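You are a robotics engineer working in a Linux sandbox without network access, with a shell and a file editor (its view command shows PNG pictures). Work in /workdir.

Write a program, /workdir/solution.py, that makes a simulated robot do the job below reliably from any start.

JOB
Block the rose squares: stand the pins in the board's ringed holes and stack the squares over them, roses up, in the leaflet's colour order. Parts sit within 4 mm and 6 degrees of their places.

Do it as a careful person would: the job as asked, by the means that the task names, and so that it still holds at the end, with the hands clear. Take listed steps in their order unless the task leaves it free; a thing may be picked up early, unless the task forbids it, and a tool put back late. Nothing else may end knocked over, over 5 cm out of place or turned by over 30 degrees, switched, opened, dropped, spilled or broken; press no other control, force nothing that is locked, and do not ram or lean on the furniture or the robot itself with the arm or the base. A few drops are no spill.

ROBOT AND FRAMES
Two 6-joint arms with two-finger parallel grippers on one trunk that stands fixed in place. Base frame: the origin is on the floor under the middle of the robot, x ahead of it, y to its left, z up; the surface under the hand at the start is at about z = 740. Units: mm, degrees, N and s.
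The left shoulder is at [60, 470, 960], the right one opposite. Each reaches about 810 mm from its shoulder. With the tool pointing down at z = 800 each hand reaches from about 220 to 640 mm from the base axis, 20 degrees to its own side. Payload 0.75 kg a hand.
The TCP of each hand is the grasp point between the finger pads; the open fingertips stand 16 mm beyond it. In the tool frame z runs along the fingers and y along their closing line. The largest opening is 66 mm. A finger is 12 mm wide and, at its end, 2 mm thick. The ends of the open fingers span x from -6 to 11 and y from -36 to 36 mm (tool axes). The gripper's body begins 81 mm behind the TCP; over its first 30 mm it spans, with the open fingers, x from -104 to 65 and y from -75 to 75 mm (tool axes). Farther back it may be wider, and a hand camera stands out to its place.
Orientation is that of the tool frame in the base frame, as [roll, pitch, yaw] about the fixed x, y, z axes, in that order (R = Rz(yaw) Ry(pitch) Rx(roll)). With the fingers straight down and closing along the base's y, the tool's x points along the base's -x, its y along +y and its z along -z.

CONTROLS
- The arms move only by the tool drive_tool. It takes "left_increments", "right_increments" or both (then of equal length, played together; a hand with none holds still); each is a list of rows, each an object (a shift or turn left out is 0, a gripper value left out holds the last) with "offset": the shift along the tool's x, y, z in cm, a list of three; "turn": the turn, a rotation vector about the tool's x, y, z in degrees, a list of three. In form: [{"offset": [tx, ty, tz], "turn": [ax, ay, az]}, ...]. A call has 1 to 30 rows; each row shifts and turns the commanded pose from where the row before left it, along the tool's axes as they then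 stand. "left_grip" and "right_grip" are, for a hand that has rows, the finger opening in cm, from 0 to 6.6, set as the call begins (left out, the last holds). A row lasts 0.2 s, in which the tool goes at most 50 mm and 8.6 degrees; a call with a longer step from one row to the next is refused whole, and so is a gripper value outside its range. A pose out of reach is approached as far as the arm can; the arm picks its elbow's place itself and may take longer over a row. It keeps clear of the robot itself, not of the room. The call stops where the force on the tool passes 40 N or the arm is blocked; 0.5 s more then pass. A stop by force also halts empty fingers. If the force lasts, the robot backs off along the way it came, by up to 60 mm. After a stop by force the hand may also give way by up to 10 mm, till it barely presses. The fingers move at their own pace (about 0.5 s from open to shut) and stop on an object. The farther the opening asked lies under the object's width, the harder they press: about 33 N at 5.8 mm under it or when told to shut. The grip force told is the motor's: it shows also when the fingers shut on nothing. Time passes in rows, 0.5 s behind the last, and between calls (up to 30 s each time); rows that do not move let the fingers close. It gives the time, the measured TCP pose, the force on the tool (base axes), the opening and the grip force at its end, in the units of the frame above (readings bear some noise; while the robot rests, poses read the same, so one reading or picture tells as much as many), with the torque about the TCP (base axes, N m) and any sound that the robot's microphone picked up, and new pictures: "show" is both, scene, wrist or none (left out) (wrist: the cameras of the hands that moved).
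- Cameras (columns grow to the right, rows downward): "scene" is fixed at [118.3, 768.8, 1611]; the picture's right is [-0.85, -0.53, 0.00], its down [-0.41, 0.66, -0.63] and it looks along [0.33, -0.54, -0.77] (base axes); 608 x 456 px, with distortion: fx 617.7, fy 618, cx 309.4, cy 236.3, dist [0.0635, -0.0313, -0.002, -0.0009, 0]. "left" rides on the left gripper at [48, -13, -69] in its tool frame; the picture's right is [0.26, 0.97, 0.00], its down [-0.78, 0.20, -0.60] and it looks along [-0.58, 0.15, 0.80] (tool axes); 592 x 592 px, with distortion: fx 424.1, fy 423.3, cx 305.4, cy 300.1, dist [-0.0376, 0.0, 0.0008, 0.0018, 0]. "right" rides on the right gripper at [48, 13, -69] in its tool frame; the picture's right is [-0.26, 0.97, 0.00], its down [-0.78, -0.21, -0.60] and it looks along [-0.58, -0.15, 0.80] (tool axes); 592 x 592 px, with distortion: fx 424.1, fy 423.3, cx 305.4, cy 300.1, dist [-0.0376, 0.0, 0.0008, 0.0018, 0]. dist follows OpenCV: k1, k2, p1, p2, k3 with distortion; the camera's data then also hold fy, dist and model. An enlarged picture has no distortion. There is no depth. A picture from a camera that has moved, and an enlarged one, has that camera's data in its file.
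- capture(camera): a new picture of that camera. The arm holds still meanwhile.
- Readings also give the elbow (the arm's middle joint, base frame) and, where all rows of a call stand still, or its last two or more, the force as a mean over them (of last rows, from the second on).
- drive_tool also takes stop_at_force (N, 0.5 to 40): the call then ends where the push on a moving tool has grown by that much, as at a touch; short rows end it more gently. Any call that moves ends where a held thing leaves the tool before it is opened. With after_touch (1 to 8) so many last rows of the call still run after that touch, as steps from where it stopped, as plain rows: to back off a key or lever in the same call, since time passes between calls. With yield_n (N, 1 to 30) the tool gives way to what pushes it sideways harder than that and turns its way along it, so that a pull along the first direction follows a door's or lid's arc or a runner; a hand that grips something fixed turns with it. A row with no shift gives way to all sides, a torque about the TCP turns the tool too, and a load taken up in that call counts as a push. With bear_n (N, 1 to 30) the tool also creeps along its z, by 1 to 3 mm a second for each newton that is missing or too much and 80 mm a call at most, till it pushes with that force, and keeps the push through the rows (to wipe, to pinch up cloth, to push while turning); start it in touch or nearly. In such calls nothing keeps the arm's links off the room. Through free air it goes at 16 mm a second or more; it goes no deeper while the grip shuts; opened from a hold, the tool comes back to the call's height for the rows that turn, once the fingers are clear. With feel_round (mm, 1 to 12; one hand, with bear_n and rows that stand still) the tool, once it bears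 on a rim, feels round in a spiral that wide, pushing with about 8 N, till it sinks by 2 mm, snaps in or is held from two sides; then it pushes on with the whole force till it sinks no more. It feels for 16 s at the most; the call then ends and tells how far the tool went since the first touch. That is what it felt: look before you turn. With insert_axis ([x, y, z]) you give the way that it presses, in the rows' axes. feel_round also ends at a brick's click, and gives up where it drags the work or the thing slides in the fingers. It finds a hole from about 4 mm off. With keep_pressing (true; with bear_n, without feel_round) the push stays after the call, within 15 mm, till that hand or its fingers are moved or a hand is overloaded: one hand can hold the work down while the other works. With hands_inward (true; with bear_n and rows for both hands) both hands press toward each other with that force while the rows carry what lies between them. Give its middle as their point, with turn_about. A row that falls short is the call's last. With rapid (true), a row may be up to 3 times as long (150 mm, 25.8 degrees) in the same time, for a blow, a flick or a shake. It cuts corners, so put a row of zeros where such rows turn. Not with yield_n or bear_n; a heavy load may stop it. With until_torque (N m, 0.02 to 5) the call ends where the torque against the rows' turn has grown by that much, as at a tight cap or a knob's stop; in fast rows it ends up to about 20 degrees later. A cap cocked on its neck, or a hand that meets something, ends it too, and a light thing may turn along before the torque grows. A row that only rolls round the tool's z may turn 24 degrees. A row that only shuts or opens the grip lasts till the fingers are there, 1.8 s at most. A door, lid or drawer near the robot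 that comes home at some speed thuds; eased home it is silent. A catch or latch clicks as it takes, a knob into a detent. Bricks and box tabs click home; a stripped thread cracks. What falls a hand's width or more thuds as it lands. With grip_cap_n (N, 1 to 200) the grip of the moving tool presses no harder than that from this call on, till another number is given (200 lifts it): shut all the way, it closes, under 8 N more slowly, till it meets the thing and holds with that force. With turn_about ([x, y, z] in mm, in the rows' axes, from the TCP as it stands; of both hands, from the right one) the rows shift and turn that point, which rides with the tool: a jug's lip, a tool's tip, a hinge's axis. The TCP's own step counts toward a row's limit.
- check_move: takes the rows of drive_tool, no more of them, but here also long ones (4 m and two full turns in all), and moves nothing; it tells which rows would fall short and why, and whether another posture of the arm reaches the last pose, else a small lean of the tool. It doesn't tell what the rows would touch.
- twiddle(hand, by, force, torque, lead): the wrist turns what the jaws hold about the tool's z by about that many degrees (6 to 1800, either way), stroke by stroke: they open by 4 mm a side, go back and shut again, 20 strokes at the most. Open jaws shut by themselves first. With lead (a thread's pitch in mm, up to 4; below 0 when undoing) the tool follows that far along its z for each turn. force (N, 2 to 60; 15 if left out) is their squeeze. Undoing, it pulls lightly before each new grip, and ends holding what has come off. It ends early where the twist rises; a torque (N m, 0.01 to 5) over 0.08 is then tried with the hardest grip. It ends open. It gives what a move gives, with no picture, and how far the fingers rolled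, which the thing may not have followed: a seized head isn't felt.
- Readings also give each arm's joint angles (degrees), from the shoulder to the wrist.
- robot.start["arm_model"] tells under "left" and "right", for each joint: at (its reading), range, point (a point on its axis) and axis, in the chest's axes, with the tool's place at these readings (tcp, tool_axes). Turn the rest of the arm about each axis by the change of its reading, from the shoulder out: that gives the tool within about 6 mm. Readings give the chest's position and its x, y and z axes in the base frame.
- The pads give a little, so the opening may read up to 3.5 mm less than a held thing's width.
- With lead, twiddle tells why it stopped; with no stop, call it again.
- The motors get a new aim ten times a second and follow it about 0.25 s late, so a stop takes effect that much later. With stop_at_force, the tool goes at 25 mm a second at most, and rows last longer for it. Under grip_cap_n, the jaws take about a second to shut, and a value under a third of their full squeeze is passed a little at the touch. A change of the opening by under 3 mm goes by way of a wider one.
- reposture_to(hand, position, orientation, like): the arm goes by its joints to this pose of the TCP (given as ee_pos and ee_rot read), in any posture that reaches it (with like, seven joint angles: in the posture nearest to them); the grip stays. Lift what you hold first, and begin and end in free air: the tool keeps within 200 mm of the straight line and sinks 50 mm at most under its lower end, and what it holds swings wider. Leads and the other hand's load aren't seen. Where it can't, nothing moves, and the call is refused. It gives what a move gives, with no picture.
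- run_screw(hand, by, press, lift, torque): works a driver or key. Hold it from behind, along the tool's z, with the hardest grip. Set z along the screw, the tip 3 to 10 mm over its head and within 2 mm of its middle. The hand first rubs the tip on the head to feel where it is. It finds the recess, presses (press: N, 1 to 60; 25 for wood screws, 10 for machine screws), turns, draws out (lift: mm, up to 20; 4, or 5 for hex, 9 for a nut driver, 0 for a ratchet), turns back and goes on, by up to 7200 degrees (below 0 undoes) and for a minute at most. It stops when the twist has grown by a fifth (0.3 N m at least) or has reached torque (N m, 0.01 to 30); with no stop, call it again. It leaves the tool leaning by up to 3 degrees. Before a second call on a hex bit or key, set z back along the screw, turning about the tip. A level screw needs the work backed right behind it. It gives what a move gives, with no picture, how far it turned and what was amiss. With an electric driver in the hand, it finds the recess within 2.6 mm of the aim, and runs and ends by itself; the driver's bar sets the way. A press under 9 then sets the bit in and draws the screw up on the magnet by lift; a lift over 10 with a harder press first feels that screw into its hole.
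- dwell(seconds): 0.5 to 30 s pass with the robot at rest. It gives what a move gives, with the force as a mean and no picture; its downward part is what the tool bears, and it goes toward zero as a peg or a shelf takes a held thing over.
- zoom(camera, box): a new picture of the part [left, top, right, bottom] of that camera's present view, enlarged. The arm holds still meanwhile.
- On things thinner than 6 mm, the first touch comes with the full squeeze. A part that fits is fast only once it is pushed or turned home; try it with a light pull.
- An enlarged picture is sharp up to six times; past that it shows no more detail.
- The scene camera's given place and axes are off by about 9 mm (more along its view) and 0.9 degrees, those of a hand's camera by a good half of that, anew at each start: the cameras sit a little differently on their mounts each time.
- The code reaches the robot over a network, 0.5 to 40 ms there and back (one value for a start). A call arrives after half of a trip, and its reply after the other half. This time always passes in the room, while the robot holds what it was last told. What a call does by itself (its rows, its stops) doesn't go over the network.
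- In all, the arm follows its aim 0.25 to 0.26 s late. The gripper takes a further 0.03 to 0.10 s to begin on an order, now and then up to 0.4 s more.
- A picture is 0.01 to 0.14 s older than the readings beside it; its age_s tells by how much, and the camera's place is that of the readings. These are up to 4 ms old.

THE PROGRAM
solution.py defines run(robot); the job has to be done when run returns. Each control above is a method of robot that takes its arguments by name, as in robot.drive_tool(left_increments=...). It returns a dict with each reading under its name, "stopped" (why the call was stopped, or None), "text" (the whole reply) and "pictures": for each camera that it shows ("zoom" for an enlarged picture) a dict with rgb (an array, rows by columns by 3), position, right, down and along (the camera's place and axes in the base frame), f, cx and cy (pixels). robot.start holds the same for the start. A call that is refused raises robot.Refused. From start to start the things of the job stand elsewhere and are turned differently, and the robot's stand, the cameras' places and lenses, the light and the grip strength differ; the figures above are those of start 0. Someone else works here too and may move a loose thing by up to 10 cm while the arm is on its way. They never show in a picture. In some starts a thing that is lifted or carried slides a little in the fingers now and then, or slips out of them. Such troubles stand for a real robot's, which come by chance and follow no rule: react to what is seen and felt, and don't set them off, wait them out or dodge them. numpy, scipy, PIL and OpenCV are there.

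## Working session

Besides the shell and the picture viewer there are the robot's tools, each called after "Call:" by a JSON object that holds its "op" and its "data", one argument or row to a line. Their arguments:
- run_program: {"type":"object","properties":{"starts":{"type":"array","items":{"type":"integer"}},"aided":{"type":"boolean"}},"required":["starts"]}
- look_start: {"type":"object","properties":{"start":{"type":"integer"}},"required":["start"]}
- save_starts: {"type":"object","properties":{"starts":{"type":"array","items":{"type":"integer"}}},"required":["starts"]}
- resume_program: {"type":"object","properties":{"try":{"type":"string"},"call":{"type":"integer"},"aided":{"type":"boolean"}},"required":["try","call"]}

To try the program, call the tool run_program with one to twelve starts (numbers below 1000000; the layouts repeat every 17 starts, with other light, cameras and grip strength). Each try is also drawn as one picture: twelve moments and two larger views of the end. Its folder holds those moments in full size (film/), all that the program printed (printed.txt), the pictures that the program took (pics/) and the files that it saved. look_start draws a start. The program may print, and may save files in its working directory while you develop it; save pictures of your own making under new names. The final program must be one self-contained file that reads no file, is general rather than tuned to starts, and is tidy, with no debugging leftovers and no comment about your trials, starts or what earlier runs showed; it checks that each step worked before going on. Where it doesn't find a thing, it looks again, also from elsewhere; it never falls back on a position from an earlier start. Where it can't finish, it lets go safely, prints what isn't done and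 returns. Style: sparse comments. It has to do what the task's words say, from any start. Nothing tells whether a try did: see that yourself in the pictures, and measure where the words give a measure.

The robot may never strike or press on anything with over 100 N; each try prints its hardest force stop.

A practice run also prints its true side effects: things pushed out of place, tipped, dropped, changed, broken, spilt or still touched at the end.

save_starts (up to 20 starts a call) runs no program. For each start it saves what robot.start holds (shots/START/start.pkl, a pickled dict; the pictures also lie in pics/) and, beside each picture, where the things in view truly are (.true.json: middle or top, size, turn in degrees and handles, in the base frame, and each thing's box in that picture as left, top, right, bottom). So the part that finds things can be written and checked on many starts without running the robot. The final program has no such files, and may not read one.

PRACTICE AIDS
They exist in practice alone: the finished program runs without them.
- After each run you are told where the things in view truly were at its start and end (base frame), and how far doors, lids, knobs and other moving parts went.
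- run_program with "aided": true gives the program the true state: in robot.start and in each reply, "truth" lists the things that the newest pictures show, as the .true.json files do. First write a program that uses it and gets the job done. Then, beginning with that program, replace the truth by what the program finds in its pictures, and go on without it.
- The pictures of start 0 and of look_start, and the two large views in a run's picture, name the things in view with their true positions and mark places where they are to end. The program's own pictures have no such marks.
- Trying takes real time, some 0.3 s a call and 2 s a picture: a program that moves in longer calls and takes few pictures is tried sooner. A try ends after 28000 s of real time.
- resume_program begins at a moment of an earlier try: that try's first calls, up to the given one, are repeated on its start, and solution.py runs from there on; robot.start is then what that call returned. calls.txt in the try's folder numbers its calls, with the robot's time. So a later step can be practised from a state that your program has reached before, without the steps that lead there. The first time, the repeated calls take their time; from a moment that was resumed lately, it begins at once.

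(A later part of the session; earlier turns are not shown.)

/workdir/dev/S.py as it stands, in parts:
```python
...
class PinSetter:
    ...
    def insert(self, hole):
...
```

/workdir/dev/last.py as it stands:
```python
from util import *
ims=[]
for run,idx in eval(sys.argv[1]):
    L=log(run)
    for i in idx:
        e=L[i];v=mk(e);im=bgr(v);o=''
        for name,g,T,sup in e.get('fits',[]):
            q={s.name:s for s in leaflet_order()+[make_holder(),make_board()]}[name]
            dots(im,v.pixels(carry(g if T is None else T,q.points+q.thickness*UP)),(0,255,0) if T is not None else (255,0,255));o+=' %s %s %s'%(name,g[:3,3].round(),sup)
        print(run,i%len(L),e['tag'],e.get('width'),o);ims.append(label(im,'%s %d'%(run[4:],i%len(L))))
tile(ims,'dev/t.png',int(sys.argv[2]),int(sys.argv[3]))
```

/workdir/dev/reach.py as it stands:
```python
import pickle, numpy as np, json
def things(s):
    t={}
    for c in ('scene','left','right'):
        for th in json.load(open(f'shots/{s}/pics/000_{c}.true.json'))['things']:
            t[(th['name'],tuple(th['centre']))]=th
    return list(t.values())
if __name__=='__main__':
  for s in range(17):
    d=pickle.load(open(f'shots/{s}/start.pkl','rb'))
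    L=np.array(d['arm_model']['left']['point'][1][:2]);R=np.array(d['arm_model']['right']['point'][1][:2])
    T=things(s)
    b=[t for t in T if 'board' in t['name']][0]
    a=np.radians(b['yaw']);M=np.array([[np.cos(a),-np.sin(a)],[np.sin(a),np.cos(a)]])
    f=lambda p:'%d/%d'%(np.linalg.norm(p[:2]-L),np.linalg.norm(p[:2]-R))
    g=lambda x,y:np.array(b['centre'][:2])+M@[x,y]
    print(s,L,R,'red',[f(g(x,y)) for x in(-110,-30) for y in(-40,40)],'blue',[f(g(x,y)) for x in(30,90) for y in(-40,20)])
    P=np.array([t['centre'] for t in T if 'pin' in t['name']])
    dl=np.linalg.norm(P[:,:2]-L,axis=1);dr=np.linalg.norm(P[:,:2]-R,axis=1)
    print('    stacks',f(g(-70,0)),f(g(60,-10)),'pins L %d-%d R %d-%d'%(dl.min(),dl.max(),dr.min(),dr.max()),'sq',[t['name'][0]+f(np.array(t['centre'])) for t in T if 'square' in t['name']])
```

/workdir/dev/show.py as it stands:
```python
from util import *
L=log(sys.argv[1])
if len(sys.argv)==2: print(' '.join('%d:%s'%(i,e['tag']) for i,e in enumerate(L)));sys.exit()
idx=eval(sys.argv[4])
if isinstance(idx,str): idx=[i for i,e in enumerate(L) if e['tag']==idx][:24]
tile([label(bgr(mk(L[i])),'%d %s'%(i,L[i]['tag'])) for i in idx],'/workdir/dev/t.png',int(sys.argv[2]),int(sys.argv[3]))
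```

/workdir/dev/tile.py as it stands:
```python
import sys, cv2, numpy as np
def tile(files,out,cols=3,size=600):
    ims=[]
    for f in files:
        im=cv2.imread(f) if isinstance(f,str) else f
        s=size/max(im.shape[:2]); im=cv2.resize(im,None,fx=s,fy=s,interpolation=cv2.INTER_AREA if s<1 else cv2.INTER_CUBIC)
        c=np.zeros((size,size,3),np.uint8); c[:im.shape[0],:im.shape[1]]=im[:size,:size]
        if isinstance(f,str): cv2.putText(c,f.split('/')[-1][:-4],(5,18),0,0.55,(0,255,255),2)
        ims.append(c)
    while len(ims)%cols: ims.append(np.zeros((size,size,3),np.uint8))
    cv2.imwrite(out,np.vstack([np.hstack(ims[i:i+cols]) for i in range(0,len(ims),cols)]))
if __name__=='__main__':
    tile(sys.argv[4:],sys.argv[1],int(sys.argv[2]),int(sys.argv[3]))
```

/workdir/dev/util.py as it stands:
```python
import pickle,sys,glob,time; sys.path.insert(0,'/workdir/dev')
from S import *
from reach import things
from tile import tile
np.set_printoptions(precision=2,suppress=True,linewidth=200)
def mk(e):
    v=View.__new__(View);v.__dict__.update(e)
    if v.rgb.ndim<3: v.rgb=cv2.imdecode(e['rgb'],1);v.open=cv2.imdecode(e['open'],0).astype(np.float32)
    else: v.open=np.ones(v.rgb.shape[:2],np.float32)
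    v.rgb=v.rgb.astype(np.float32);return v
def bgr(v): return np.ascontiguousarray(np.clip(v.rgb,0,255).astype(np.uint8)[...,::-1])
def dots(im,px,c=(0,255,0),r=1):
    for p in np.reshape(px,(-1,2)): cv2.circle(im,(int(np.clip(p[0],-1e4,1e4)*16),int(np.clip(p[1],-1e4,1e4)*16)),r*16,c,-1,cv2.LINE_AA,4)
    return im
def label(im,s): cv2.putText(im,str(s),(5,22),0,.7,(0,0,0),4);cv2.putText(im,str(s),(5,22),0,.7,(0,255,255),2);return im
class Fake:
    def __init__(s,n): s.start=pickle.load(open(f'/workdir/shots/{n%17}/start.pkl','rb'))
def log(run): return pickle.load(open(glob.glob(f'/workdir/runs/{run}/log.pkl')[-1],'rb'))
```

Call:
{"op": "run_program", "data": {
  "starts": [0,1],
  "aided": true
}}

```text
start 0: the program ran to its end; ended at 1033 s after 823 calls; force stops 0; side effects: none; picture: runs/019_start0/film.png
truly, at the start (base frame, mm): blocking board middle [524.0, 151.0, 752.0], turned 179.0 degrees; blocking pin middle [304.0, 206.0, 789.0], turned -97.0 degrees; blocking pin middle [339.0, 201.0, 789.0], turned -97.0 degrees; blocking pin middle [299.0, 166.0, 789.0], turned -97.0 degrees; blocking pin middle [334.0, 161.0, 789.0], turned -97.0 degrees; large rose square middle [357.0, 409.0, 747.0], turned 87.0 degrees; large rose square middle [515.0, -69.0, 747.0], turned 151.0 degrees; large rose square middle [552.0, 332.0, 747.0], turned -145.0 degrees; large rose square middle [333.0, -56.0, 747.0], turned -85.0 degrees; blocking pin middle [293.0, 126.0, 789.0], turned -97.0 degrees; blocking pin middle [329.0, 122.0, 789.0], turned -97.0 degrees; blocking pin middle [288.0, 87.0, 789.0], turned -97.0 degrees; blocking pin middle [324.0, 82.0, 789.0], turned -97.0 degrees; small rose square middle [352.0, -235.0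, 747.0], turned 138.0 degrees; small rose square middle [638.0, 495.0, 747.0], turned 133.0 degrees; small rose square middle [609.0, -226.0, 747.0], turned 118.0 degrees
truly, at the end (base frame, mm): blocking board middle [524.0, 151.0, 752.0], turned 179.0 degrees; blocking pin middle [633.0, 109.0, 789.0], turned -72.0 degrees; blocking pin middle [552.0, 111.0, 790.0], turned -77.0 degrees; blocking pin middle [634.0, 189.0, 789.0], turned -71.0 degrees; blocking pin middle [554.0, 191.0, 789.0], turned -76.0 degrees; large rose square middle [593.0, 150.0, 772.0], turned -1.0 degrees; large rose square middle [593.0, 150.0, 787.0], turned 179.0 degrees; large rose square middle [593.0, 151.0, 802.0], turned 179.0 degrees; large rose square middle [592.0, 150.0, 817.0], turned -91.0 degrees; blocking pin middle [492.0, 133.0, 789.0], turned -79.0 degrees; blocking pin middle [493.0, 193.0, 790.0], turned -76.0 degrees; blocking pin middle [432.0, 134.0, 790.0], turned -83.0 degrees; blocking pin middle [433.0, 194.0, 790.0], turned -77.0 degrees; small rose square middle [462.0, 162.0, 772.0], turned 178.0 degrees; small rose square middle [463.0, 163.0, 787.0], turned 89.0 degrees; small rose square middle [463.0, 165.0, 802.0], turned 179.0 degrees
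2 1 1 1 1 1 1 1 teal; >l pink >r blue [T the blue square is not where it was 103 624] (moved blue square 104 [-42 -53]) blue; >r yellow yellow; orange; purple; >r green green; pink; DONE 170

start 1: the program ran to its end; ended at 957 s after 775 calls; force stops 0; side effects: none; picture: runs/019_start1/film.png
truly, at the start (base frame, mm): blocking board middle [571.0, 190.0, 752.0], turned -85.0 degrees; blocking pin middle [367.0, 350.0, 789.0], turned -100.0 degrees; blocking pin middle [402.0, 344.0, 789.0], turned -100.0 degrees; blocking pin middle [359.0, 311.0, 789.0], turned -100.0 degrees; blocking pin middle [395.0, 304.0, 789.0], turned -100.0 degrees; large rose square middle [394.0, 464.0, 747.0], turned 98.0 degrees; large rose square middle [529.0, -19.0, 747.0], turned -171.0 degrees; large rose square middle [629.0, 443.0, 747.0], turned -76.0 degrees; large rose square middle [392.0, -2.0, 747.0], turned 71.0 degrees; blocking pin middle [352.0, 271.0, 789.0], turned -100.0 degrees; blocking pin middle [387.0, 265.0, 789.0], turned -100.0 degrees; blocking pin middle [345.0, 232.0, 789.0], turned -100.0 degrees; blocking pin middle [380.0, 226.0, 789.0], turned -100.0 degrees; small rose square middle [438.0, -166.0, 747.0], turned 121.0 degrees; small rose square middle [552.0, 599.0, 747.0], turned 36.0 degrees; small rose square middle [665.0, -163.0, 747.0], turned 90.0 degrees
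truly, at the end (base frame, mm): blocking board middle [571.0, 190.0, 752.0], turned -85.0 degrees; blocking pin middle [608.0, 224.0, 789.0], turned -102.0 degrees; blocking pin middle [522.0, 297.0, 789.0], turned -99.0 degrees; blocking pin middle [602.0, 303.0, 789.0], turned -91.0 degrees; blocking pin middle [593.0, 162.0, 789.0], turned -100.0 degrees; large rose square middle [564.0, 261.0, 772.0], turned 95.0 degrees; large rose square middle [566.0, 260.0, 787.0], turned -176.0 degrees; large rose square middle [567.0, 260.0, 802.0], turned -86.0 degrees; large rose square middle [565.0, 262.0, 817.0], turned 94.0 degrees; blocking pin middle [528.0, 217.0, 789.0], turned -99.0 degrees; blocking pin middle [538.0, 97.0, 789.0], turned -110.0 degrees; blocking pin middle [598.0, 103.0, 789.0], turned -95.0 degrees; blocking pin middle [533.0, 157.0, 789.0], turned -100.0 degrees; small rose square middle [564.0, 129.0, 772.0], turned 95.0 degrees; small rose square middle [565.0, 130.0, 787.0], turned 5.0 degrees; small rose square middle [564.0, 129.0, 802.0], turned -175.0 degrees
1 1 1 1 2 1 1 2 teal; >r blue blue; yellow; orange; purple; >r green green; pink; DONE 157
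```

Call:
{"op": "run_program", "data": {
  "starts": [8,10,2,6,9,11],
  "aided": true
}}

```text
start 8: the program ran to its end; ended at 997 s after 787 calls; force stops 0; side effects: none; picture: runs/020_start8/film.png
truly, at the start (base frame, mm): blocking board middle [556.0, 157.0, 752.0], turned -89.0 degrees; blocking pin middle [384.0, 267.0, 789.0], turned -108.0 degrees; blocking pin middle [418.0, 255.0, 789.0], turned -108.0 degrees; blocking pin middle [372.0, 229.0, 789.0], turned -108.0 degrees; blocking pin middle [406.0, 217.0, 789.0], turned -108.0 degrees; large rose square middle [369.0, 378.0, 747.0], turned -67.0 degrees; large rose square middle [563.0, -113.0, 747.0], turned -71.0 degrees; large rose square middle [522.0, 443.0, 747.0], turned -168.0 degrees; large rose square middle [379.0, -99.0, 747.0], turned -128.0 degrees; blocking pin middle [359.0, 191.0, 789.0], turned -108.0 degrees; blocking pin middle [393.0, 179.0, 789.0], turned -108.0 degrees; blocking pin middle [347.0, 153.0, 789.0], turned -108.0 degrees; blocking pin middle [381.0, 141.0, 789.0], turned -108.0 degrees; small rose square middle [363.0, -240.0, 747.0], turned 86.0 degrees; small rose square middle [354.0, 512.0, 747.0], turned 159.0 degrees; small rose square middle [468.0, -236.0, 747.0], turned -85.0 degrees
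truly, at the end (base frame, mm): blocking board middle [556.0, 157.0, 752.0], turned -89.0 degrees; blocking pin middle [595.0, 188.0, 789.0], turned -103.0 degrees; blocking pin middle [513.0, 266.0, 789.0], turned -102.0 degrees; blocking pin middle [593.0, 268.0, 789.0], turned -94.0 degrees; blocking pin middle [576.0, 128.0, 790.0], turned -106.0 degrees; large rose square middle [553.0, 227.0, 772.0], turned -88.0 degrees; large rose square middle [554.0, 228.0, 787.0], turned 2.0 degrees; large rose square middle [554.0, 227.0, 802.0], turned -179.0 degrees; large rose square middle [379.0, -99.0, 747.0], turned -128.0 degrees; blocking pin middle [515.0, 186.0, 789.0], turned -104.0 degrees; blocking pin middle [518.0, 66.0, 789.0], turned -112.0 degrees; blocking pin middle [578.0, 67.0, 789.0], turned -108.0 degrees; blocking pin middle [517.0, 126.0, 789.0], turned -108.0 degrees; small rose square middle [547.0, 98.0, 772.0], turned 92.0 degrees; small rose square middle [546.0, 98.0, 787.0], turned 91.0 degrees; small rose square middle [486.0, -116.0, 747.0], turned 103.0 degrees
1 1 1 1 1 1 1 1 teal; >r blue blue; >r yellow yellow; orange; purple;   STOPPED drive_tool stopped in row 6 (right hand): the held thing left the tool; the commanded pose is now the measured one
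[T the green square slipped out of the fingers 144 858] (moved green square 145 [43 51]) [T the fingers missed the green square 149 889] [T the fingers missed the green square 154 926] [T the fingers missed the green square 159 962] LOST 160

start 10: the program ran to its end; ended at 1005 s after 790 calls; force stops 0; side effects: none; picture: runs/020_start10/film.png
truly, at the start (base frame, mm): blocking board middle [536.0, 219.0, 752.0], turned -81.0 degrees; blocking pin middle [292.0, 249.0, 789.0], turned -91.0 degrees; blocking pin middle [328.0, 249.0, 789.0], turned -91.0 degrees; blocking pin middle [291.0, 209.0, 789.0], turned -91.0 degrees; blocking pin middle [327.0, 209.0, 789.0], turned -91.0 degrees; large rose square middle [354.0, 367.0, 747.0], turned -64.0 degrees; large rose square middle [574.0, -30.0, 747.0], turned -72.0 degrees; large rose square middle [685.0, 478.0, 747.0], turned -179.0 degrees; large rose square middle [385.0, -16.0, 747.0], turned 27.0 degrees; blocking pin middle [290.0, 169.0, 789.0], turned -91.0 degrees; blocking pin middle [326.0, 169.0, 789.0], turned -91.0 degrees; blocking pin middle [289.0, 129.0, 789.0], turned -91.0 degrees; blocking pin middle [325.0, 129.0, 789.0], turned -91.0 degrees; small rose square middle [372.0, -185.0, 747.0], turned -53.0 degrees; small rose square middle [425.0, 491.0, 747.0], turned -88.0 degrees; small rose square middle [626.0, -180.0, 747.0], turned -23.0 degrees
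truly, at the end (base frame, mm): blocking board middle [536.0, 219.0, 752.0], turned -81.0 degrees; blocking pin middle [571.0, 254.0, 789.0], turned -68.0 degrees; blocking pin middle [558.0, 334.0, 790.0], turned -65.0 degrees; blocking pin middle [491.0, 242.0, 789.0], turned -70.0 degrees; blocking pin middle [479.0, 321.0, 790.0], turned -64.0 degrees; large rose square middle [525.0, 288.0, 772.0], turned -81.0 degrees; large rose square middle [524.0, 289.0, 787.0], turned 9.0 degrees; large rose square middle [526.0, 288.0, 802.0], turned -172.0 degrees; large rose square middle [525.0, 289.0, 817.0], turned 99.0 degrees; blocking pin middle [569.0, 133.0, 789.0], turned -75.0 degrees; blocking pin middle [560.0, 192.0, 789.0], turned -71.0 degrees; blocking pin middle [510.0, 123.0, 790.0], turned -78.0 degrees; blocking pin middle [501.0, 183.0, 789.0], turned -75.0 degrees; small rose square middle [536.0, 159.0, 772.0], turned -81.0 degrees; small rose square middle [534.0, 159.0, 787.0], turned -171.0 degrees; small rose square middle [535.0, 158.0, 802.0], turned 9.0 degrees
1 1 2 1 2 1 1 1 teal; >l pink (slid 101 [0 0 0] [0 0 3]) >r blue blue; >r yellow yellow; orange; purple; >r green green; pink; DONE 169

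start 2: the program crashed; ended at 496 s after 406 calls; force stops 0; side effects: none; picture: runs/020_start2/film.png
truly, at the start (base frame, mm): blocking board middle [528.0, 113.0, 752.0], turned -88.0 degrees; blocking pin middle [362.0, 176.0, 789.0], turned -88.0 degrees; blocking pin middle [398.0, 177.0, 789.0], turned -88.0 degrees; blocking pin middle [364.0, 136.0, 789.0], turned -88.0 degrees; blocking pin middle [400.0, 137.0, 789.0], turned -88.0 degrees; large rose square middle [336.0, 302.0, 747.0], turned -105.0 degrees; large rose square middle [519.0, -113.0, 747.0], turned -70.0 degrees; large rose square middle [504.0, 350.0, 747.0], turned -89.0 degrees; large rose square middle [332.0, -147.0, 747.0], turned 38.0 degrees; blocking pin middle [365.0, 96.0, 789.0], turned -88.0 degrees; blocking pin middle [401.0, 97.0, 789.0], turned -88.0 degrees; blocking pin middle [367.0, 56.0, 789.0], turned -88.0 degrees; blocking pin middle [403.0, 57.0, 789.0], turned -88.0 degrees; small rose square middle [400.0, -299.0, 747.0], turned -82.0 degrees; small rose square middle [374.0, 440.0, 747.0], turned -137.0 degrees; small rose square middle [526.0, -273.0, 747.0], turned -55.0 degrees
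truly, at the end (base frame, mm): blocking board middle [528.0, 113.0, 752.0], turned -88.0 degrees; blocking pin middle [565.0, 145.0, 790.0], turned -77.0 degrees; blocking pin middle [563.0, 224.0, 789.0], turned -73.0 degrees; blocking pin middle [486.0, 142.0, 790.0], turned -80.0 degrees; blocking pin middle [482.0, 222.0, 790.0], turned -75.0 degrees; large rose square middle [523.0, 181.0, 772.0], turned -88.0 degrees; large rose square middle [519.0, -113.0, 747.0], turned -70.0 degrees; large rose square middle [504.0, 350.0, 747.0], turned -89.0 degrees; large rose square middle [332.0, -147.0, 747.0], turned 38.0 degrees; blocking pin middle [551.0, 23.0, 789.0], turned -83.0 degrees; blocking pin middle [549.0, 83.0, 789.0], turned -81.0 degrees; blocking pin middle [491.0, 21.0, 789.0], turned -89.0 degrees; blocking pin middle [489.0, 81.0, 789.0], turned -82.0 degrees; small rose square middle [400.0, -299.0, 747.0], turned -82.0 degrees; small rose square middle [374.0, 440.0, 747.0], turned -137.0 degrees; small rose square middle [526.0, -273.0, 747.0], turned -55.0 degrees
1 1 1 1 1 1 1 1 teal; Traceback (most recent call last):
  File "<frozen runpy>", line 203, in _run_module_as_main
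  File "<frozen runpy>", line 88, in _run_code
  File "solution.py", line 1508, in run
    TAG[0]=q.name.split()[0];attempt(lambda:s.stack(q),s.recover);print(TAG[0],end='; ')
                             ~~~~~~~^^^^^^^^^^^^^^^^^^^^^^^^^^^^^
  File "solution.py", line 1496, in attempt
    try: return step() or True
                ~~~~^^
  File "solution.py", line 1508, in <lambda>
    TAG[0]=q.name.split()[0];attempt(lambda:s.stack(q),s.recover);print(TAG[0],end='; ')
                                            ~~~~~~~^^^
  File "solution.py", line 1392, in stack
    view = bench.find(square)
  File "solution.py", line 945, in find
    for view in self.views_of(carry(thing.pose, thing.thickness * UP), [(size, 0), (size + 70, 30)], arm):
                ~~~~~~~~~~~~~^^^^^^^^^^^^^^^^^^^^^^^^^^^^^^^^^^^^^^^^^^^^^^^^^^^^^^^^^^^^^^^^^^^^^^^^^^^^
  File "solution.py", line 865, in views_of
    view = self.view_from(each, q)
  File "solution.py", line 853, in view_from
    arm.travel(q)
    ~~~~~~~~~~^^^
  File "solution.py", line 767, in travel
    self.swing(q)
    ~~~~~~~~~~^^^
  File "solution.py", line 702, in swing
    self.take(self.robot.reposture_to(hand=self.side, position=T[:3, 3].tolist(), orientation=angles.tolist(),
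              ~~~~~~~~~~~~~~~~~~~~~~~^^^^^^^^^^^^^^^^^^^^^^^^^^^^^^^^^^^^^^^^^^^^^^^^^^^^^^^^^^^^^^^^^^^^^^^^^
                                      like=np.insert(aim, 2, 0).tolist()))
                                      ^^^^^^^^^^^^^^^^^^^^^^^^^^^^^^^^^^^
  File "solution.py", line 1447, in f
    o=getattr(s.r,k)(**kw);s.last=o;s.n+=1
           ~~~~~~~~~~~~^^
Refused: it found no way there; nothing moved

start 6: the program ran to its end; ended at 297 s after 249 calls; force stops 0; side effects: none; picture: runs/020_start6/film.png
truly, at the start (base frame, mm): blocking board middle [634.0, 97.0, 752.0], turned -88.0 degrees; blocking pin middle [388.0, 89.0, 789.0], turned -87.0 degrees; blocking pin middle [424.0, 90.0, 789.0], turned -87.0 degrees; blocking pin middle [390.0, 49.0, 789.0], turned -87.0 degrees; blocking pin middle [426.0, 50.0, 789.0], turned -87.0 degrees; large rose square middle [456.0, 240.0, 747.0], turned -29.0 degrees; large rose square middle [648.0, -191.0, 747.0], turned -19.0 degrees; large rose square middle [680.0, 309.0, 747.0], turned -18.0 degrees; large rose square middle [436.0, -146.0, 747.0], turned -1.0 degrees; blocking pin middle [392.0, 9.0, 789.0], turned -87.0 degrees; blocking pin middle [428.0, 11.0, 789.0], turned -87.0 degrees; blocking pin middle [394.0, -31.0, 789.0], turned -87.0 degrees; blocking pin middle [430.0, -29.0, 789.0], turned -87.0 degrees; small rose square middle [435.0, -336.0, 747.0], turned -147.0 degrees; small rose square middle [591.0, 450.0, 747.0], turned -174.0 degrees; small rose square middle [609.0, -338.0, 747.0], turned 92.0 degrees
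truly, at the end (base frame, mm): blocking board middle [633.0, 97.0, 752.0], turned -88.0 degrees; blocking pin middle [672.0, 129.0, 789.0], turned -72.0 degrees; blocking pin middle [669.0, 209.0, 789.0], turned -67.0 degrees; blocking pin middle [593.0, 125.0, 790.0], turned -73.0 degrees; blocking pin middle [589.0, 206.0, 789.0], turned -68.0 degrees; large rose square middle [456.0, 240.0, 747.0], turned -29.0 degrees; large rose square middle [648.0, -191.0, 747.0], turned -19.0 degrees; large rose square middle [680.0, 309.0, 747.0], turned -18.0 degrees; large rose square middle [436.0, -146.0, 747.0], turned -1.0 degrees; blocking pin middle [394.0, 8.0, 788.0], turned -89.0 degrees; blocking pin middle [430.0, 9.0, 788.0], turned -89.0 degrees; blocking pin middle [395.0, -32.0, 788.0], turned -89.0 degrees; blocking pin middle [429.0, -32.0, 788.0], turned -89.0 degrees; small rose square middle [435.0, -336.0, 747.0], turned -147.0 degrees; small rose square middle [591.0, 450.0, 747.0], turned -174.0 degrees; small rose square middle [609.0, -338.0, 747.0], turned 92.0 degrees
1 1 1 1 [T a pin or its hole is out of reach 46 261] [T a pin or its hole is out of reach 47 264] [T a pin or its hole is out of reach 48 268] [T a pin or its hole is out of reach 49 271] LOST 49

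start 9: the program ran to its end; ended at 1056 s after 847 calls; force stops 0; side effects: none; picture: runs/020_start9/film.png
truly, at the start (base frame, mm): blocking board middle [486.0, 145.0, 752.0], turned -90.0 degrees; blocking pin middle [324.0, 160.0, 789.0], turned -96.0 degrees; blocking pin middle [360.0, 157.0, 789.0], turned -96.0 degrees; blocking pin middle [320.0, 121.0, 789.0], turned -96.0 degrees; blocking pin middle [356.0, 117.0, 789.0], turned -96.0 degrees; large rose square middle [321.0, 291.0, 747.0], turned 112.0 degrees; large rose square middle [543.0, -66.0, 747.0], turned -97.0 degrees; large rose square middle [549.0, 356.0, 747.0], turned 98.0 degrees; large rose square middle [341.0, -85.0, 747.0], turned -171.0 degrees; blocking pin middle [316.0, 81.0, 789.0], turned -96.0 degrees; blocking pin middle [351.0, 77.0, 789.0], turned -96.0 degrees; blocking pin middle [311.0, 41.0, 789.0], turned -96.0 degrees; blocking pin middle [347.0, 37.0, 789.0], turned -96.0 degrees; small rose square middle [333.0, -226.0, 747.0], turned -82.0 degrees; small rose square middle [425.0, 463.0, 747.0], turned 81.0 degrees; small rose square middle [528.0, -230.0, 747.0], turned 167.0 degrees
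truly, at the end (base frame, mm): blocking board middle [486.0, 145.0, 752.0], turned -90.0 degrees; blocking pin middle [525.0, 175.0, 790.0], turned -78.0 degrees; blocking pin middle [525.0, 255.0, 789.0], turned -73.0 degrees; blocking pin middle [445.0, 174.0, 790.0], turned -82.0 degrees; blocking pin middle [444.0, 255.0, 790.0], turned -75.0 degrees; large rose square middle [484.0, 215.0, 772.0], turned 90.0 degrees; large rose square middle [485.0, 214.0, 787.0], turned -90.0 degrees; large rose square middle [486.0, 215.0, 802.0], turned 90.0 degrees; large rose square middle [485.0, 215.0, 817.0], turned -90.0 degrees; blocking pin middle [507.0, 55.0, 789.0], turned -86.0 degrees; blocking pin middle [506.0, 115.0, 789.0], turned -82.0 degrees; blocking pin middle [446.0, 54.0, 789.0], turned -88.0 degrees; blocking pin middle [446.0, 114.0, 789.0], turned -86.0 degrees; small rose square middle [476.0, 86.0, 772.0], turned -89.0 degrees; small rose square middle [477.0, 84.0, 787.0], turned 0.0 degrees; small rose square middle [476.0, 84.0, 802.0], turned 180.0 degrees
1 2 1 1 1 1 1 1 teal; >l pink >r blue blue; >r yellow yellow; orange; purple; >r green green; pink; DONE 176

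start 11: the program ran to its end; ended at 1416 s after 1162 calls; force stops 0; side effects: none; picture: runs/020_start11/film.png
truly, at the start (base frame, mm): blocking board middle [511.0, 106.0, 752.0], turned -100.0 degrees; blocking pin middle [308.0, 206.0, 789.0], turned -91.0 degrees; blocking pin middle [344.0, 206.0, 789.0], turned -91.0 degrees; blocking pin middle [308.0, 166.0, 789.0], turned -91.0 degrees; blocking pin middle [344.0, 166.0, 789.0], turned -91.0 degrees; large rose square middle [317.0, 373.0, 747.0], turned 98.0 degrees; large rose square middle [502.0, -117.0, 747.0], turned -99.0 degrees; large rose square middle [570.0, 323.0, 747.0], turned 84.0 degrees; large rose square middle [344.0, -136.0, 747.0], turned -7.0 degrees; blocking pin middle [307.0, 126.0, 789.0], turned -91.0 degrees; blocking pin middle [343.0, 126.0, 789.0], turned -91.0 degrees; blocking pin middle [306.0, 86.0, 789.0], turned -91.0 degrees; blocking pin middle [342.0, 86.0, 789.0], turned -91.0 degrees; small rose square middle [347.0, -287.0, 747.0], turned -171.0 degrees; small rose square middle [446.0, 405.0, 747.0], turned -154.0 degrees; small rose square middle [499.0, -274.0, 747.0], turned 168.0 degrees
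truly, at the end (base frame, mm): blocking board middle [511.0, 106.0, 752.0], turned -100.0 degrees; blocking pin middle [555.0, 128.0, 790.0], turned -81.0 degrees; blocking pin middle [569.0, 208.0, 789.0], turned -75.0 degrees; blocking pin middle [476.0, 142.0, 790.0], turned -80.0 degrees; blocking pin middle [491.0, 221.0, 789.0], turned -76.0 degrees; large rose square middle [521.0, 176.0, 772.0], turned 80.0 degrees; large rose square middle [522.0, 175.0, 787.0], turned -100.0 degrees; large rose square middle [522.0, 175.0, 802.0], turned 80.0 degrees; large rose square middle [522.0, 175.0, 817.0], turned -10.0 degrees; blocking pin middle [514.0, 15.0, 790.0], turned -86.0 degrees; blocking pin middle [525.0, 73.0, 790.0], turned -84.0 degrees; blocking pin middle [455.0, 24.0, 790.0], turned -85.0 degrees; blocking pin middle [466.0, 83.0, 790.0], turned -85.0 degrees; small rose square middle [490.0, 49.0, 772.0], turned -101.0 degrees; small rose square middle [489.0, 48.0, 787.0], turned 170.0 degrees; small rose square middle [490.0, 48.0, 802.0], turned -100.0 degrees
1 1 2 1 [T the ringed hole is not where it was 62 326] [T the ringed hole is not where it was 65 337] 3 1 1 1 teal; >r blue blue; >r yellow yellow; (moved orange square 142 [-97 815]) orange; purple; [T the green square was not found 200 1058] [T the green square was not found 240 1223] >r green green; pink; DONE 272
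```

```bash
cd /workdir; python3 dev/last.py "[('020_start8',range(141,160))]" 5 320
```

```text
020_start8 141 green 66.0  green square [ 479. -233.  740.] [1.0]
020_start8 142 green 56.1  green square [ 479. -232.  738.] [0.95]
020_start8 143 green 36.0  green square [ 480. -232.  738.] [0.97]
020_start8 144 green 66.0  board [570. 159. 740.] [0.76]
020_start8 145 green 66.0  green square [ 505. -119.  740.] [0.93]
020_start8 146 green 66.0  pin block [392. 202. 740.] [1.0] pink square [390. -92. 740.] [0.97]
020_start8 147 green 66.0  green square [ 498. -116.  740.] [0.98]
020_start8 148 green 55.8  green square [ 497. -116.  746.] [0.92]
020_start8 149 green 66.0  board [570. 158. 740.] [0.76]
020_start8 150 green 66.0  green square [ 503. -122.  740.] [0.93]
020_start8 151 green 66.0  pin block [392. 202. 740.] [1.0] pink square [390. -95. 740.] [0.97]
020_start8 152 green 66.0  green square [ 500. -114.  740.] [0.98]
020_start8 153 green 55.8  green square [ 497. -115.  745.] [0.93]
020_start8 154 green 66.0  board [570. 158. 740.] [0.76]
020_start8 155 green 66.0  green square [ 502. -120.  740.] [0.94]
020_start8 156 green 66.0  pin block [392. 202. 740.] [1.0] pink square [390. -95. 740.] [0.97]
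020_start8 157 green 66.0  green square [ 499. -112.  740.] [0.96]
020_start8 158 green 55.8  green square [ 496. -113.  746.] [0.93]
020_start8 159 green 66.0  board [570. 159. 740.] [0.75]
```

View /workdir/dev/t.png

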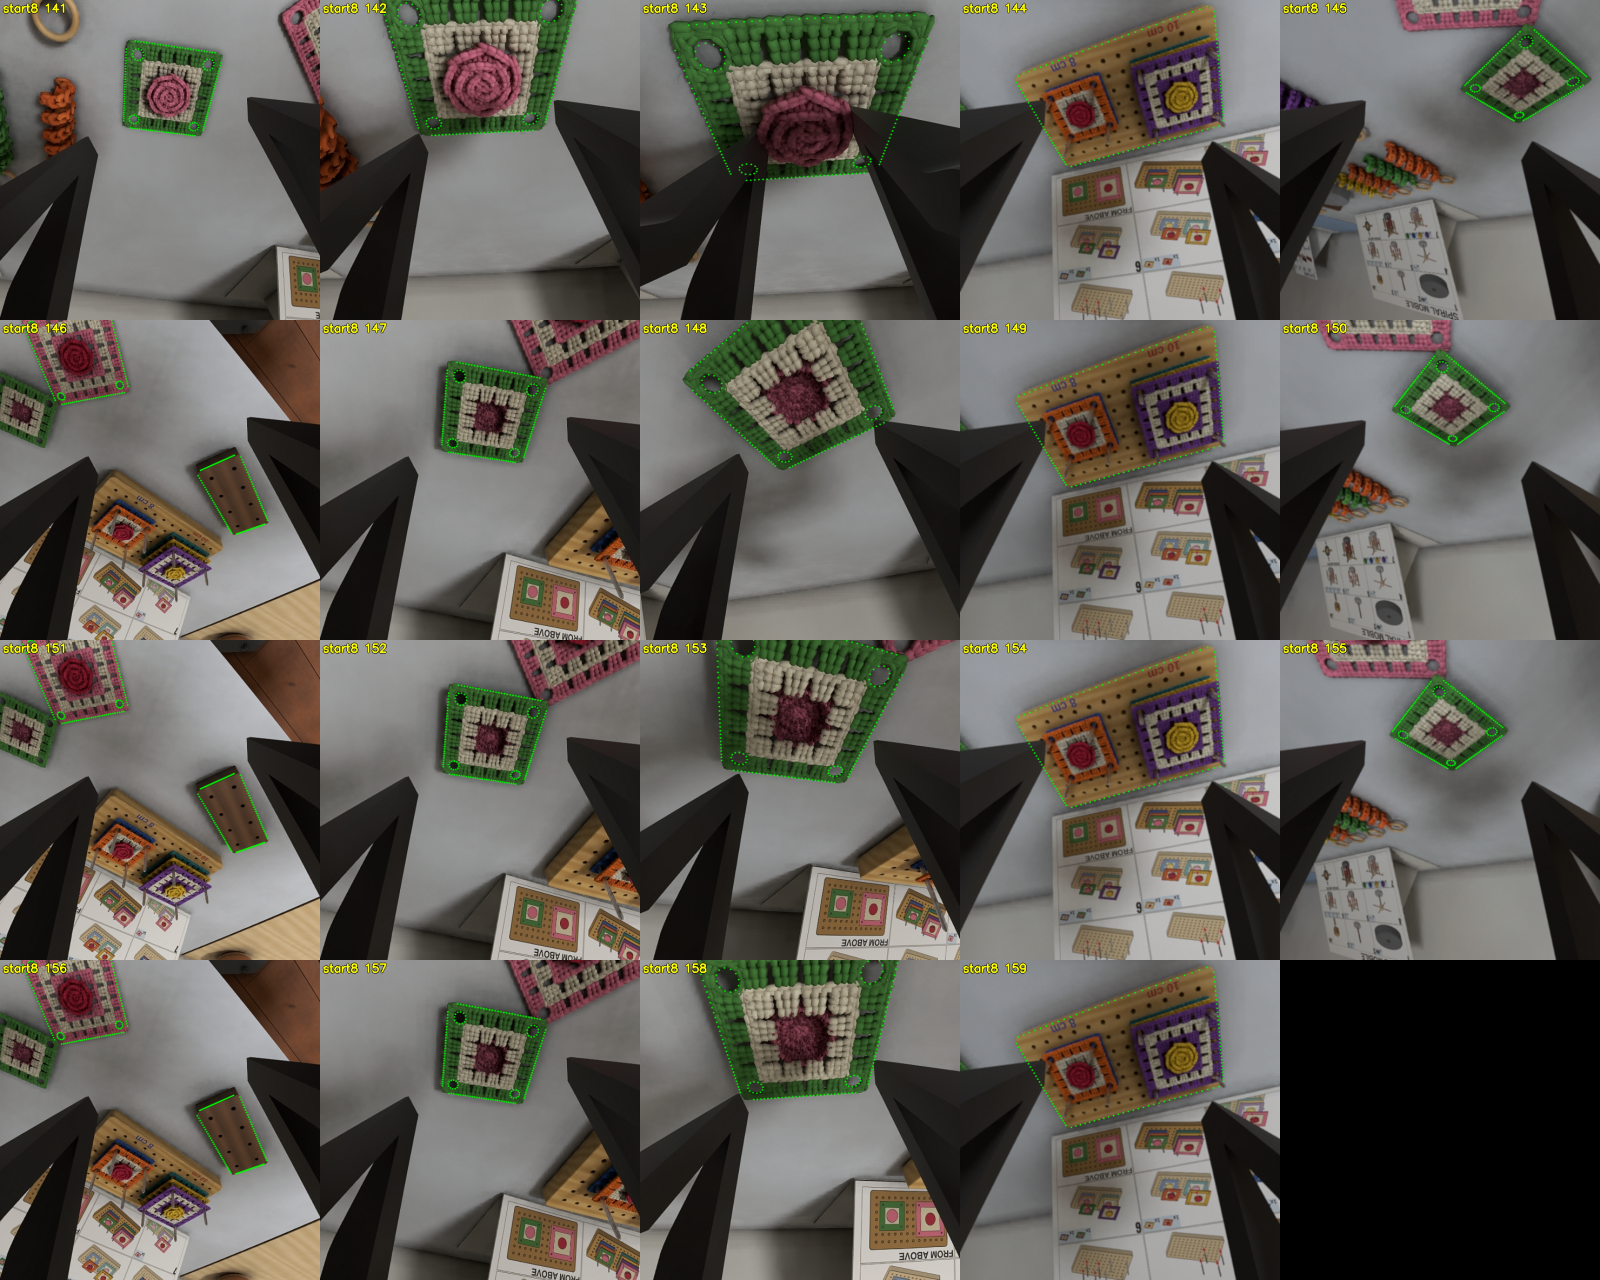

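```bash
cd /workdir; ls runs/020_start8 runs/020_start8/film; grep -n "left the tool" runs/020_start8/calls.txt | cut -c1-300; python3 - <<'E'
import sys; sys.path.insert(0,'dev')
from util import *
import pickle
M=pickle.load(open('runs/020_start8/moves.pkl','rb'))
for m in M:
    if 143<=m['log']<=144: print(m['log'],m['side'],m['T'][:3,3],m['e'],m['w'],m['F'],m['k'])
L=log('020_start8')
for i in (143,145,147): print(L[i]['call'],L[i]['time'],[t for t in L[i]['truth'] if 'small' in t['name']])
E
sed -n 715,732p runs/020_start8/calls.txt | cut -c1-200
```

```text
runs/020_start8:
calls.txt
film
film.png
log.pkl
moves.pkl
pics
printed.txt
solution.py

runs/020_start8/film:
00_0s.png
01_38s.png
02_73s.png
03_122s.png
04_173s.png
05_241s.png
06_333s.png
07_459s.png
08_598s.png
09_735s.png
10_859s.png
11_997s.png
143 right [ 479.14 -232.59  765.89] [-0.14 -0.21  0.94] (56.1, 56.1) [-1.6, -2.3, -2.1] {}
143 right [ 479.14 -232.59  759.89] [1.2  0.42 1.01] (56.1, 56.1) [1.1, -0.1, -1.8] {'free': False}
144 right [ 480.36 -232.15  773.39] [-0.29  0.47 -1.08] (36.0, 36.0) [2.5, 2.6, -1.3] {}
144 right [ 480.07 -231.67  881.38] [1.21 0.86 0.58] (36.0, 36.0) [0.5, -1.0, -1.3] {'loose': True}
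144 right [369.5   49.54 876.97] [  87.66 -218.84   -3.35] (36.0, 0.0) [10.2, 9.6, -2.5] {}
682 852.0 [{'name': 'small rose square', 'centre': [547.0, 98.0, 772.0], 'size': [80.0, 80.0, 15.0], 'yaw': 92.0, 'tilt': 0, 'foot_top_z': [765.0, 780.0]}, {'name': 'small rose square', 'centre': [546.0, 98.0, 787.0], 'size': [80.0, 80.0, 15.0], 'yaw': 91.0, 'tilt': 0, 'foot_top_z': [780.0, 795.0]}, {'name': 'small rose square', 'centre': [469.0, -237.0, 748.0], 'size': [80.0, 80.0, 15.0], 'yaw': -85.0, 'tilt': 1, 'foot_top_z': [740.0, 756.0]}]
693 866.5 [{'name': 'small rose square', 'centre': [547.0, 98.0, 772.0], 'size': [80.0, 80.0, 15.0], 'yaw': 92.0, 'tilt': 0, 'foot_top_z': [765.0, 780.0]}, {'name': 'small rose square', 'centre': [546.0, 98.0, 787.0], 'size': [80.0, 80.0, 15.0], 'yaw': 91.0, 'tilt': 0, 'foot_top_z': [780.0, 795.0]}, {'name': 'small rose square', 'centre': [485.0, -120.0, 747.0], 'size': [80.0, 80.0, 15.0], 'yaw': 103.0, 'tilt': 180, 'foot_top_z': [740.0, 755.0]}]
701 879.8 [{'name': 'small rose square', 'centre': [547.0, 98.0, 772.0], 'size': [80.0, 80.0, 15.0], 'yaw': 92.0, 'tilt': 0, 'foot_top_z': [765.0, 780.0]}, {'name': 'small rose square', 'centre': [546.0, 98.0, 787.0], 'size': [80.0, 80.0, 15.0], 'yaw': 91.0, 'tilt': 0, 'foot_top_z': [780.0, 795.0]}, {'name': 'small rose square', 'centre': [485.0, -120.0, 747.0], 'size': [80.0, 80.0, 15.0], 'yaw': 103.0, 'tilt': 180, 'foot_top_z': [740.0, 755.0]}]
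715 899.3 s reposture_to
716 900.3 s dwell
717 900.4 s capture
718 910.4 s reposture_to
719 912.2 s reposture_to
720 913.5 s drive_tool
721 914.6 s dwell
722 914.6 s capture
723 916.1 s reposture_to
724 917.1 s dwell
725 917.2 s capture
726 918.6 s reposture_to
727 920.4 s drive_tool
728 921.4 s dwell
729 921.4 s capture
730 923.4 s drive_tool
731 925.2 s drive_tool
732 926.5 s drive_tool
```

```bash
cd /workdir; python3 dev/show.py 020_start11 | tr ' ' '\n' | awk -F: '{if($2!=p)printf "%s ", $0; p=$2}'; echo; python3 dev/last.py "[('020_start11',[59,60,61,62,63,64,67,13,14,15,16,17,18,19,20,21,22,23,24,25])]" 5 320
```

```text
0:cal 25:pin 90:teal 99:blue 114:yellow 129:orange 152:purple 161:green 263:pink 
020_start11 59 pin 3.3 
020_start11 60 pin 3.3 
020_start11 61 pin 3.3 
020_start11 62 pin 3.6 
020_start11 63 pin 3.6 
020_start11 64 pin 3.6 
020_start11 67 pin 3.6 
020_start11 13 cal 66.0  pin block [222. -55. 740.] [0.0] blue square [ 358. -285.  740.] [0.99] yellow square [ 510. -110.  740.] [0.5] orange square [ 532. -350.  740.] [0.27] purple square [ 362. -420.  740.] [0.26] green square [ 510. -268.  740.] [0.82] pink square [ 352. -132.  740.] [0.99]
020_start11 14 cal 66.0  pin block [218.  80. 740.] [0.0] yellow square [ 510. -110.  740.] [0.62] purple square [570. 330. 740.] [0.89]
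020_start11 15 cal 66.0  pin block [ 780. -342.  740.] [0.0]
020_start11 16 cal 66.0  pin block [782. 305. 740.] [0.0]
020_start11 17 cal 66.0  pin block [332. 152. 740.] [0.0] teal square [320. 378. 740.] [0.74] orange square [445. 412. 740.] [0.5]
020_start11 18 cal 66.0  pin block [482. 295. 740.] [0.0] orange square [448. 410. 740.] [0.48]
020_start11 19 cal 66.0  pin block [845. 698. 740.] [0.0]
020_start11 20 cal 66.0  pin block [ 595. -230.  740.] [0.0] orange square [ 545. -402.  740.] [0.57]
020_start11 21 cal 66.0  pin block [330. 150. 740.] [0.0]
020_start11 22 cal 66.0  pin block [ 810. -240.  740.] [0.0]
020_start11 23 cal 66.0  pin block [700. 332. 740.] [0.0]
020_start11 24 cal 66.0  pin block [332. 150. 740.] [0.91]
020_start11 25 pin 66.0  pin block [334. 153. 740.] [0.93]
```

View /workdir/dev/t.png

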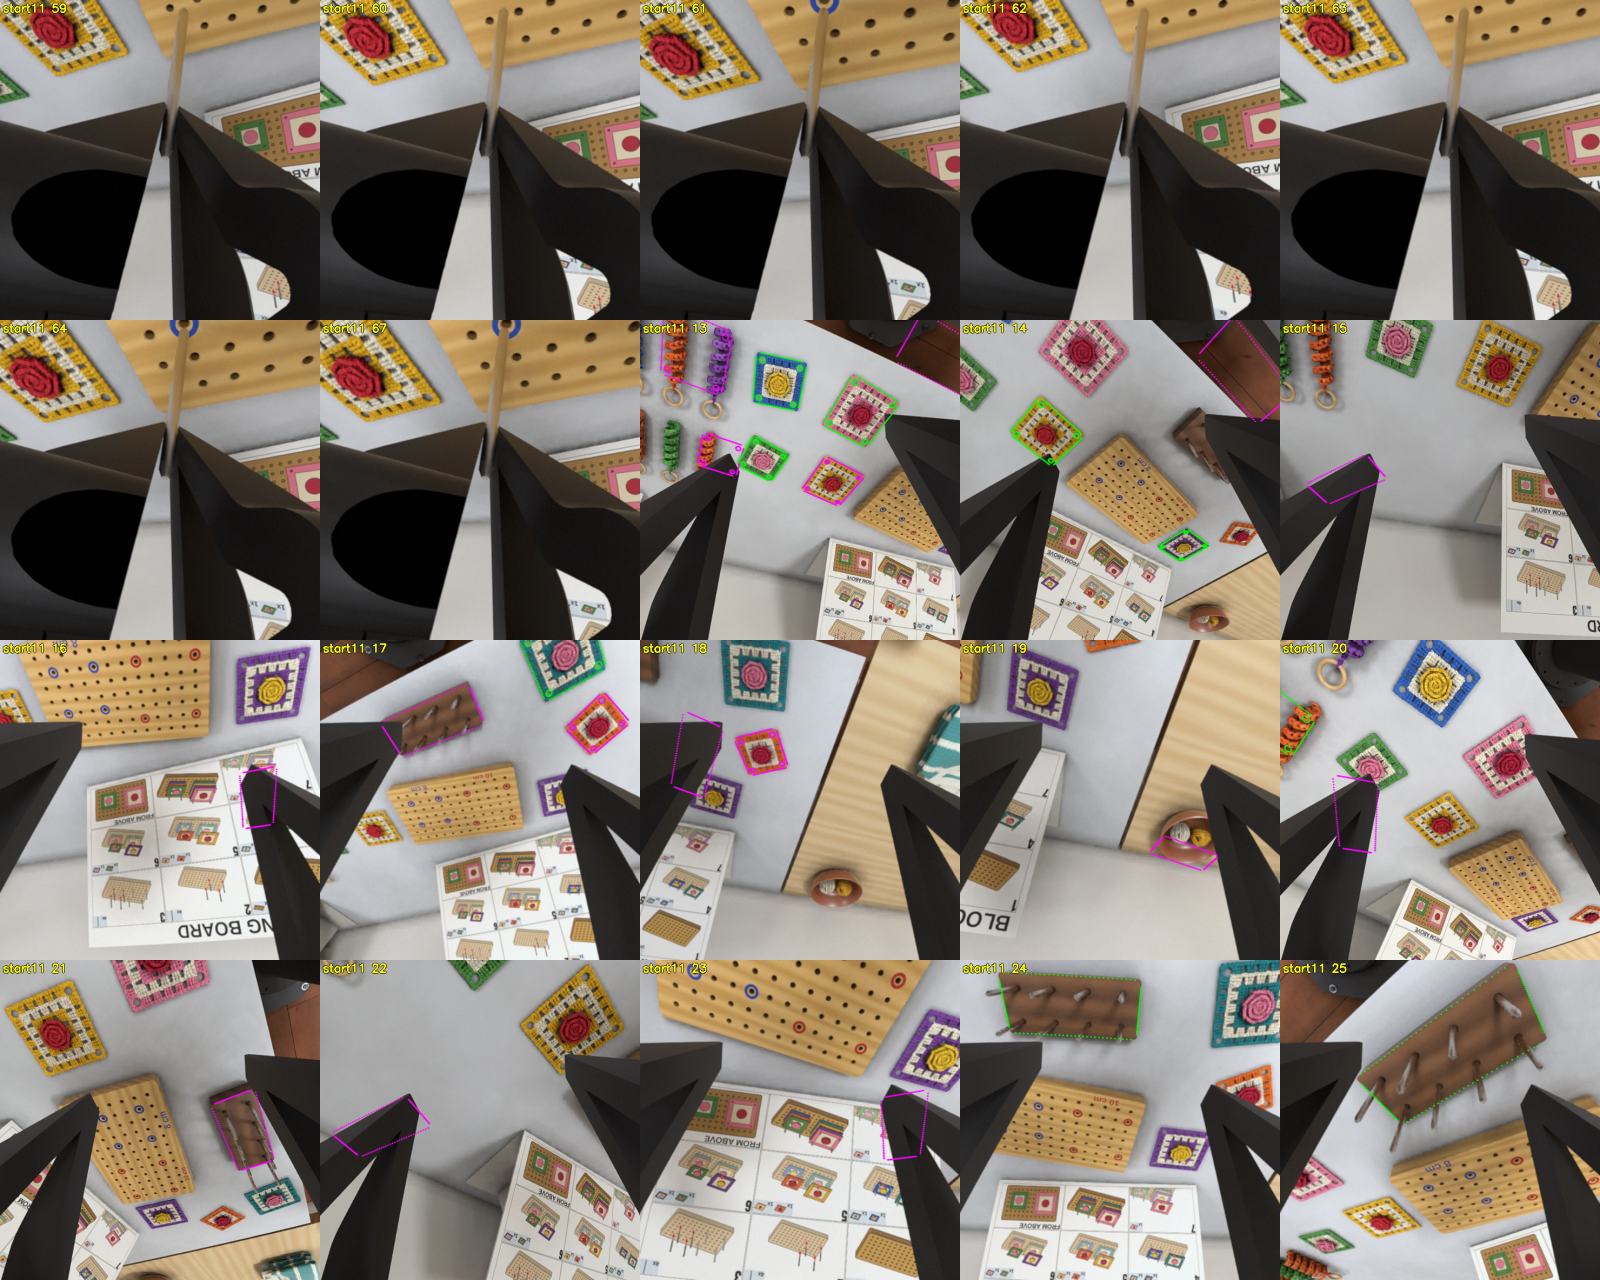

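```bash
cd /workdir; python3 dev/last.py "[('020_start11',[161,162,163,164,165,166,167,168,169,170,171,172,201,202,203,241,242,243,244,245])]" 5 320
```

```text
020_start11 161 green 66.0  green square [ 509. -268.  740.] [0.0] green square [ 511. -268.  739.] [0.0, 0.0, 0.0, 0.0, 0.0]
020_start11 162 green 66.0  green square [ 506. -265.  740.] [0.0] green square [ 511. -268.  739.] [0.0, 0.0, 0.0, 0.0, 0.0]
020_start11 163 green 66.0  green square [ 510. -268.  740.] [0.8]
020_start11 164 green 66.0  green square [ 509. -267.  740.] [0.0] green square [ 511. -267.  739.] [0.0, 0.0, 0.0, 0.0, 0.0]
020_start11 165 green 66.0  green square [ 506. -265.  740.] [0.0] green square [ 511. -267.  739.] [0.0, 0.0, 0.0, 0.0, 0.0]
020_start11 166 green 66.0  green square [ 510. -268.  740.] [1.01]
020_start11 167 green 66.0  green square [ 510. -268.  740.] [0.0] green square [ 510. -268.  739.] [0.0, 0.0, 0.0, 0.0, 0.0]
020_start11 168 green 66.0  green square [ 507. -265.  740.] [0.0] green square [ 510. -268.  739.] [0.0, 0.0, 0.0, 0.0, 0.0]
020_start11 169 green 66.0  green square [ 510. -265.  740.] [0.9]
020_start11 170 green 66.0  green square [ 509. -268.  740.] [0.0] green square [ 512. -268.  740.] [0.0, 0.0, 0.0, 0.0, 0.0]
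020_start11 171 green 66.0  green square [ 507. -265.  740.] [0.0] green square [ 512. -268.  740.] [0.0, 0.0, 0.0, 0.0, 0.0]
020_start11 172 green 66.0  green square [ 512. -268.  740.] [0.0, 0.0, 0.0, 0.0, 0.0]
020_start11 201 green 66.0  green square [ 509. -268.  740.] [0.0] green square [ 511. -268.  740.] [0.0, 0.0, 0.0, 0.0, 0.0]
020_start11 202 green 66.0  green square [ 506. -266.  740.] [0.0] green square [ 511. -268.  740.] [0.0, 0.0, 0.0, 0.0, 0.0]
020_start11 203 green 66.0  green square [ 510. -268.  740.] [0.82]
020_start11 241 green 66.0  green square [ 509. -269.  740.] [0.0] green square [ 512. -269.  740.] [0.0, 0.0, 0.0, 0.0, 0.0]
020_start11 242 green 66.0  green square [ 507. -266.  740.] [0.0] green square [ 512. -269.  740.] [0.0, 0.0, 0.0, 0.0, 0.0]
020_start11 243 green 66.0  green square [ 510. -268.  740.] [0.81]
020_start11 244 green 66.0  green square [ 509. -267.  740.] [0.0] green square [ 511. -267.  739.] [0.0, 0.0, 0.0, 0.0, 0.0]
020_start11 245 green 66.0  green square [ 506. -265.  740.] [0.0] green square [ 511. -267.  739.] [0.0, 0.0, 0.0, 0.0, 0.0]
```

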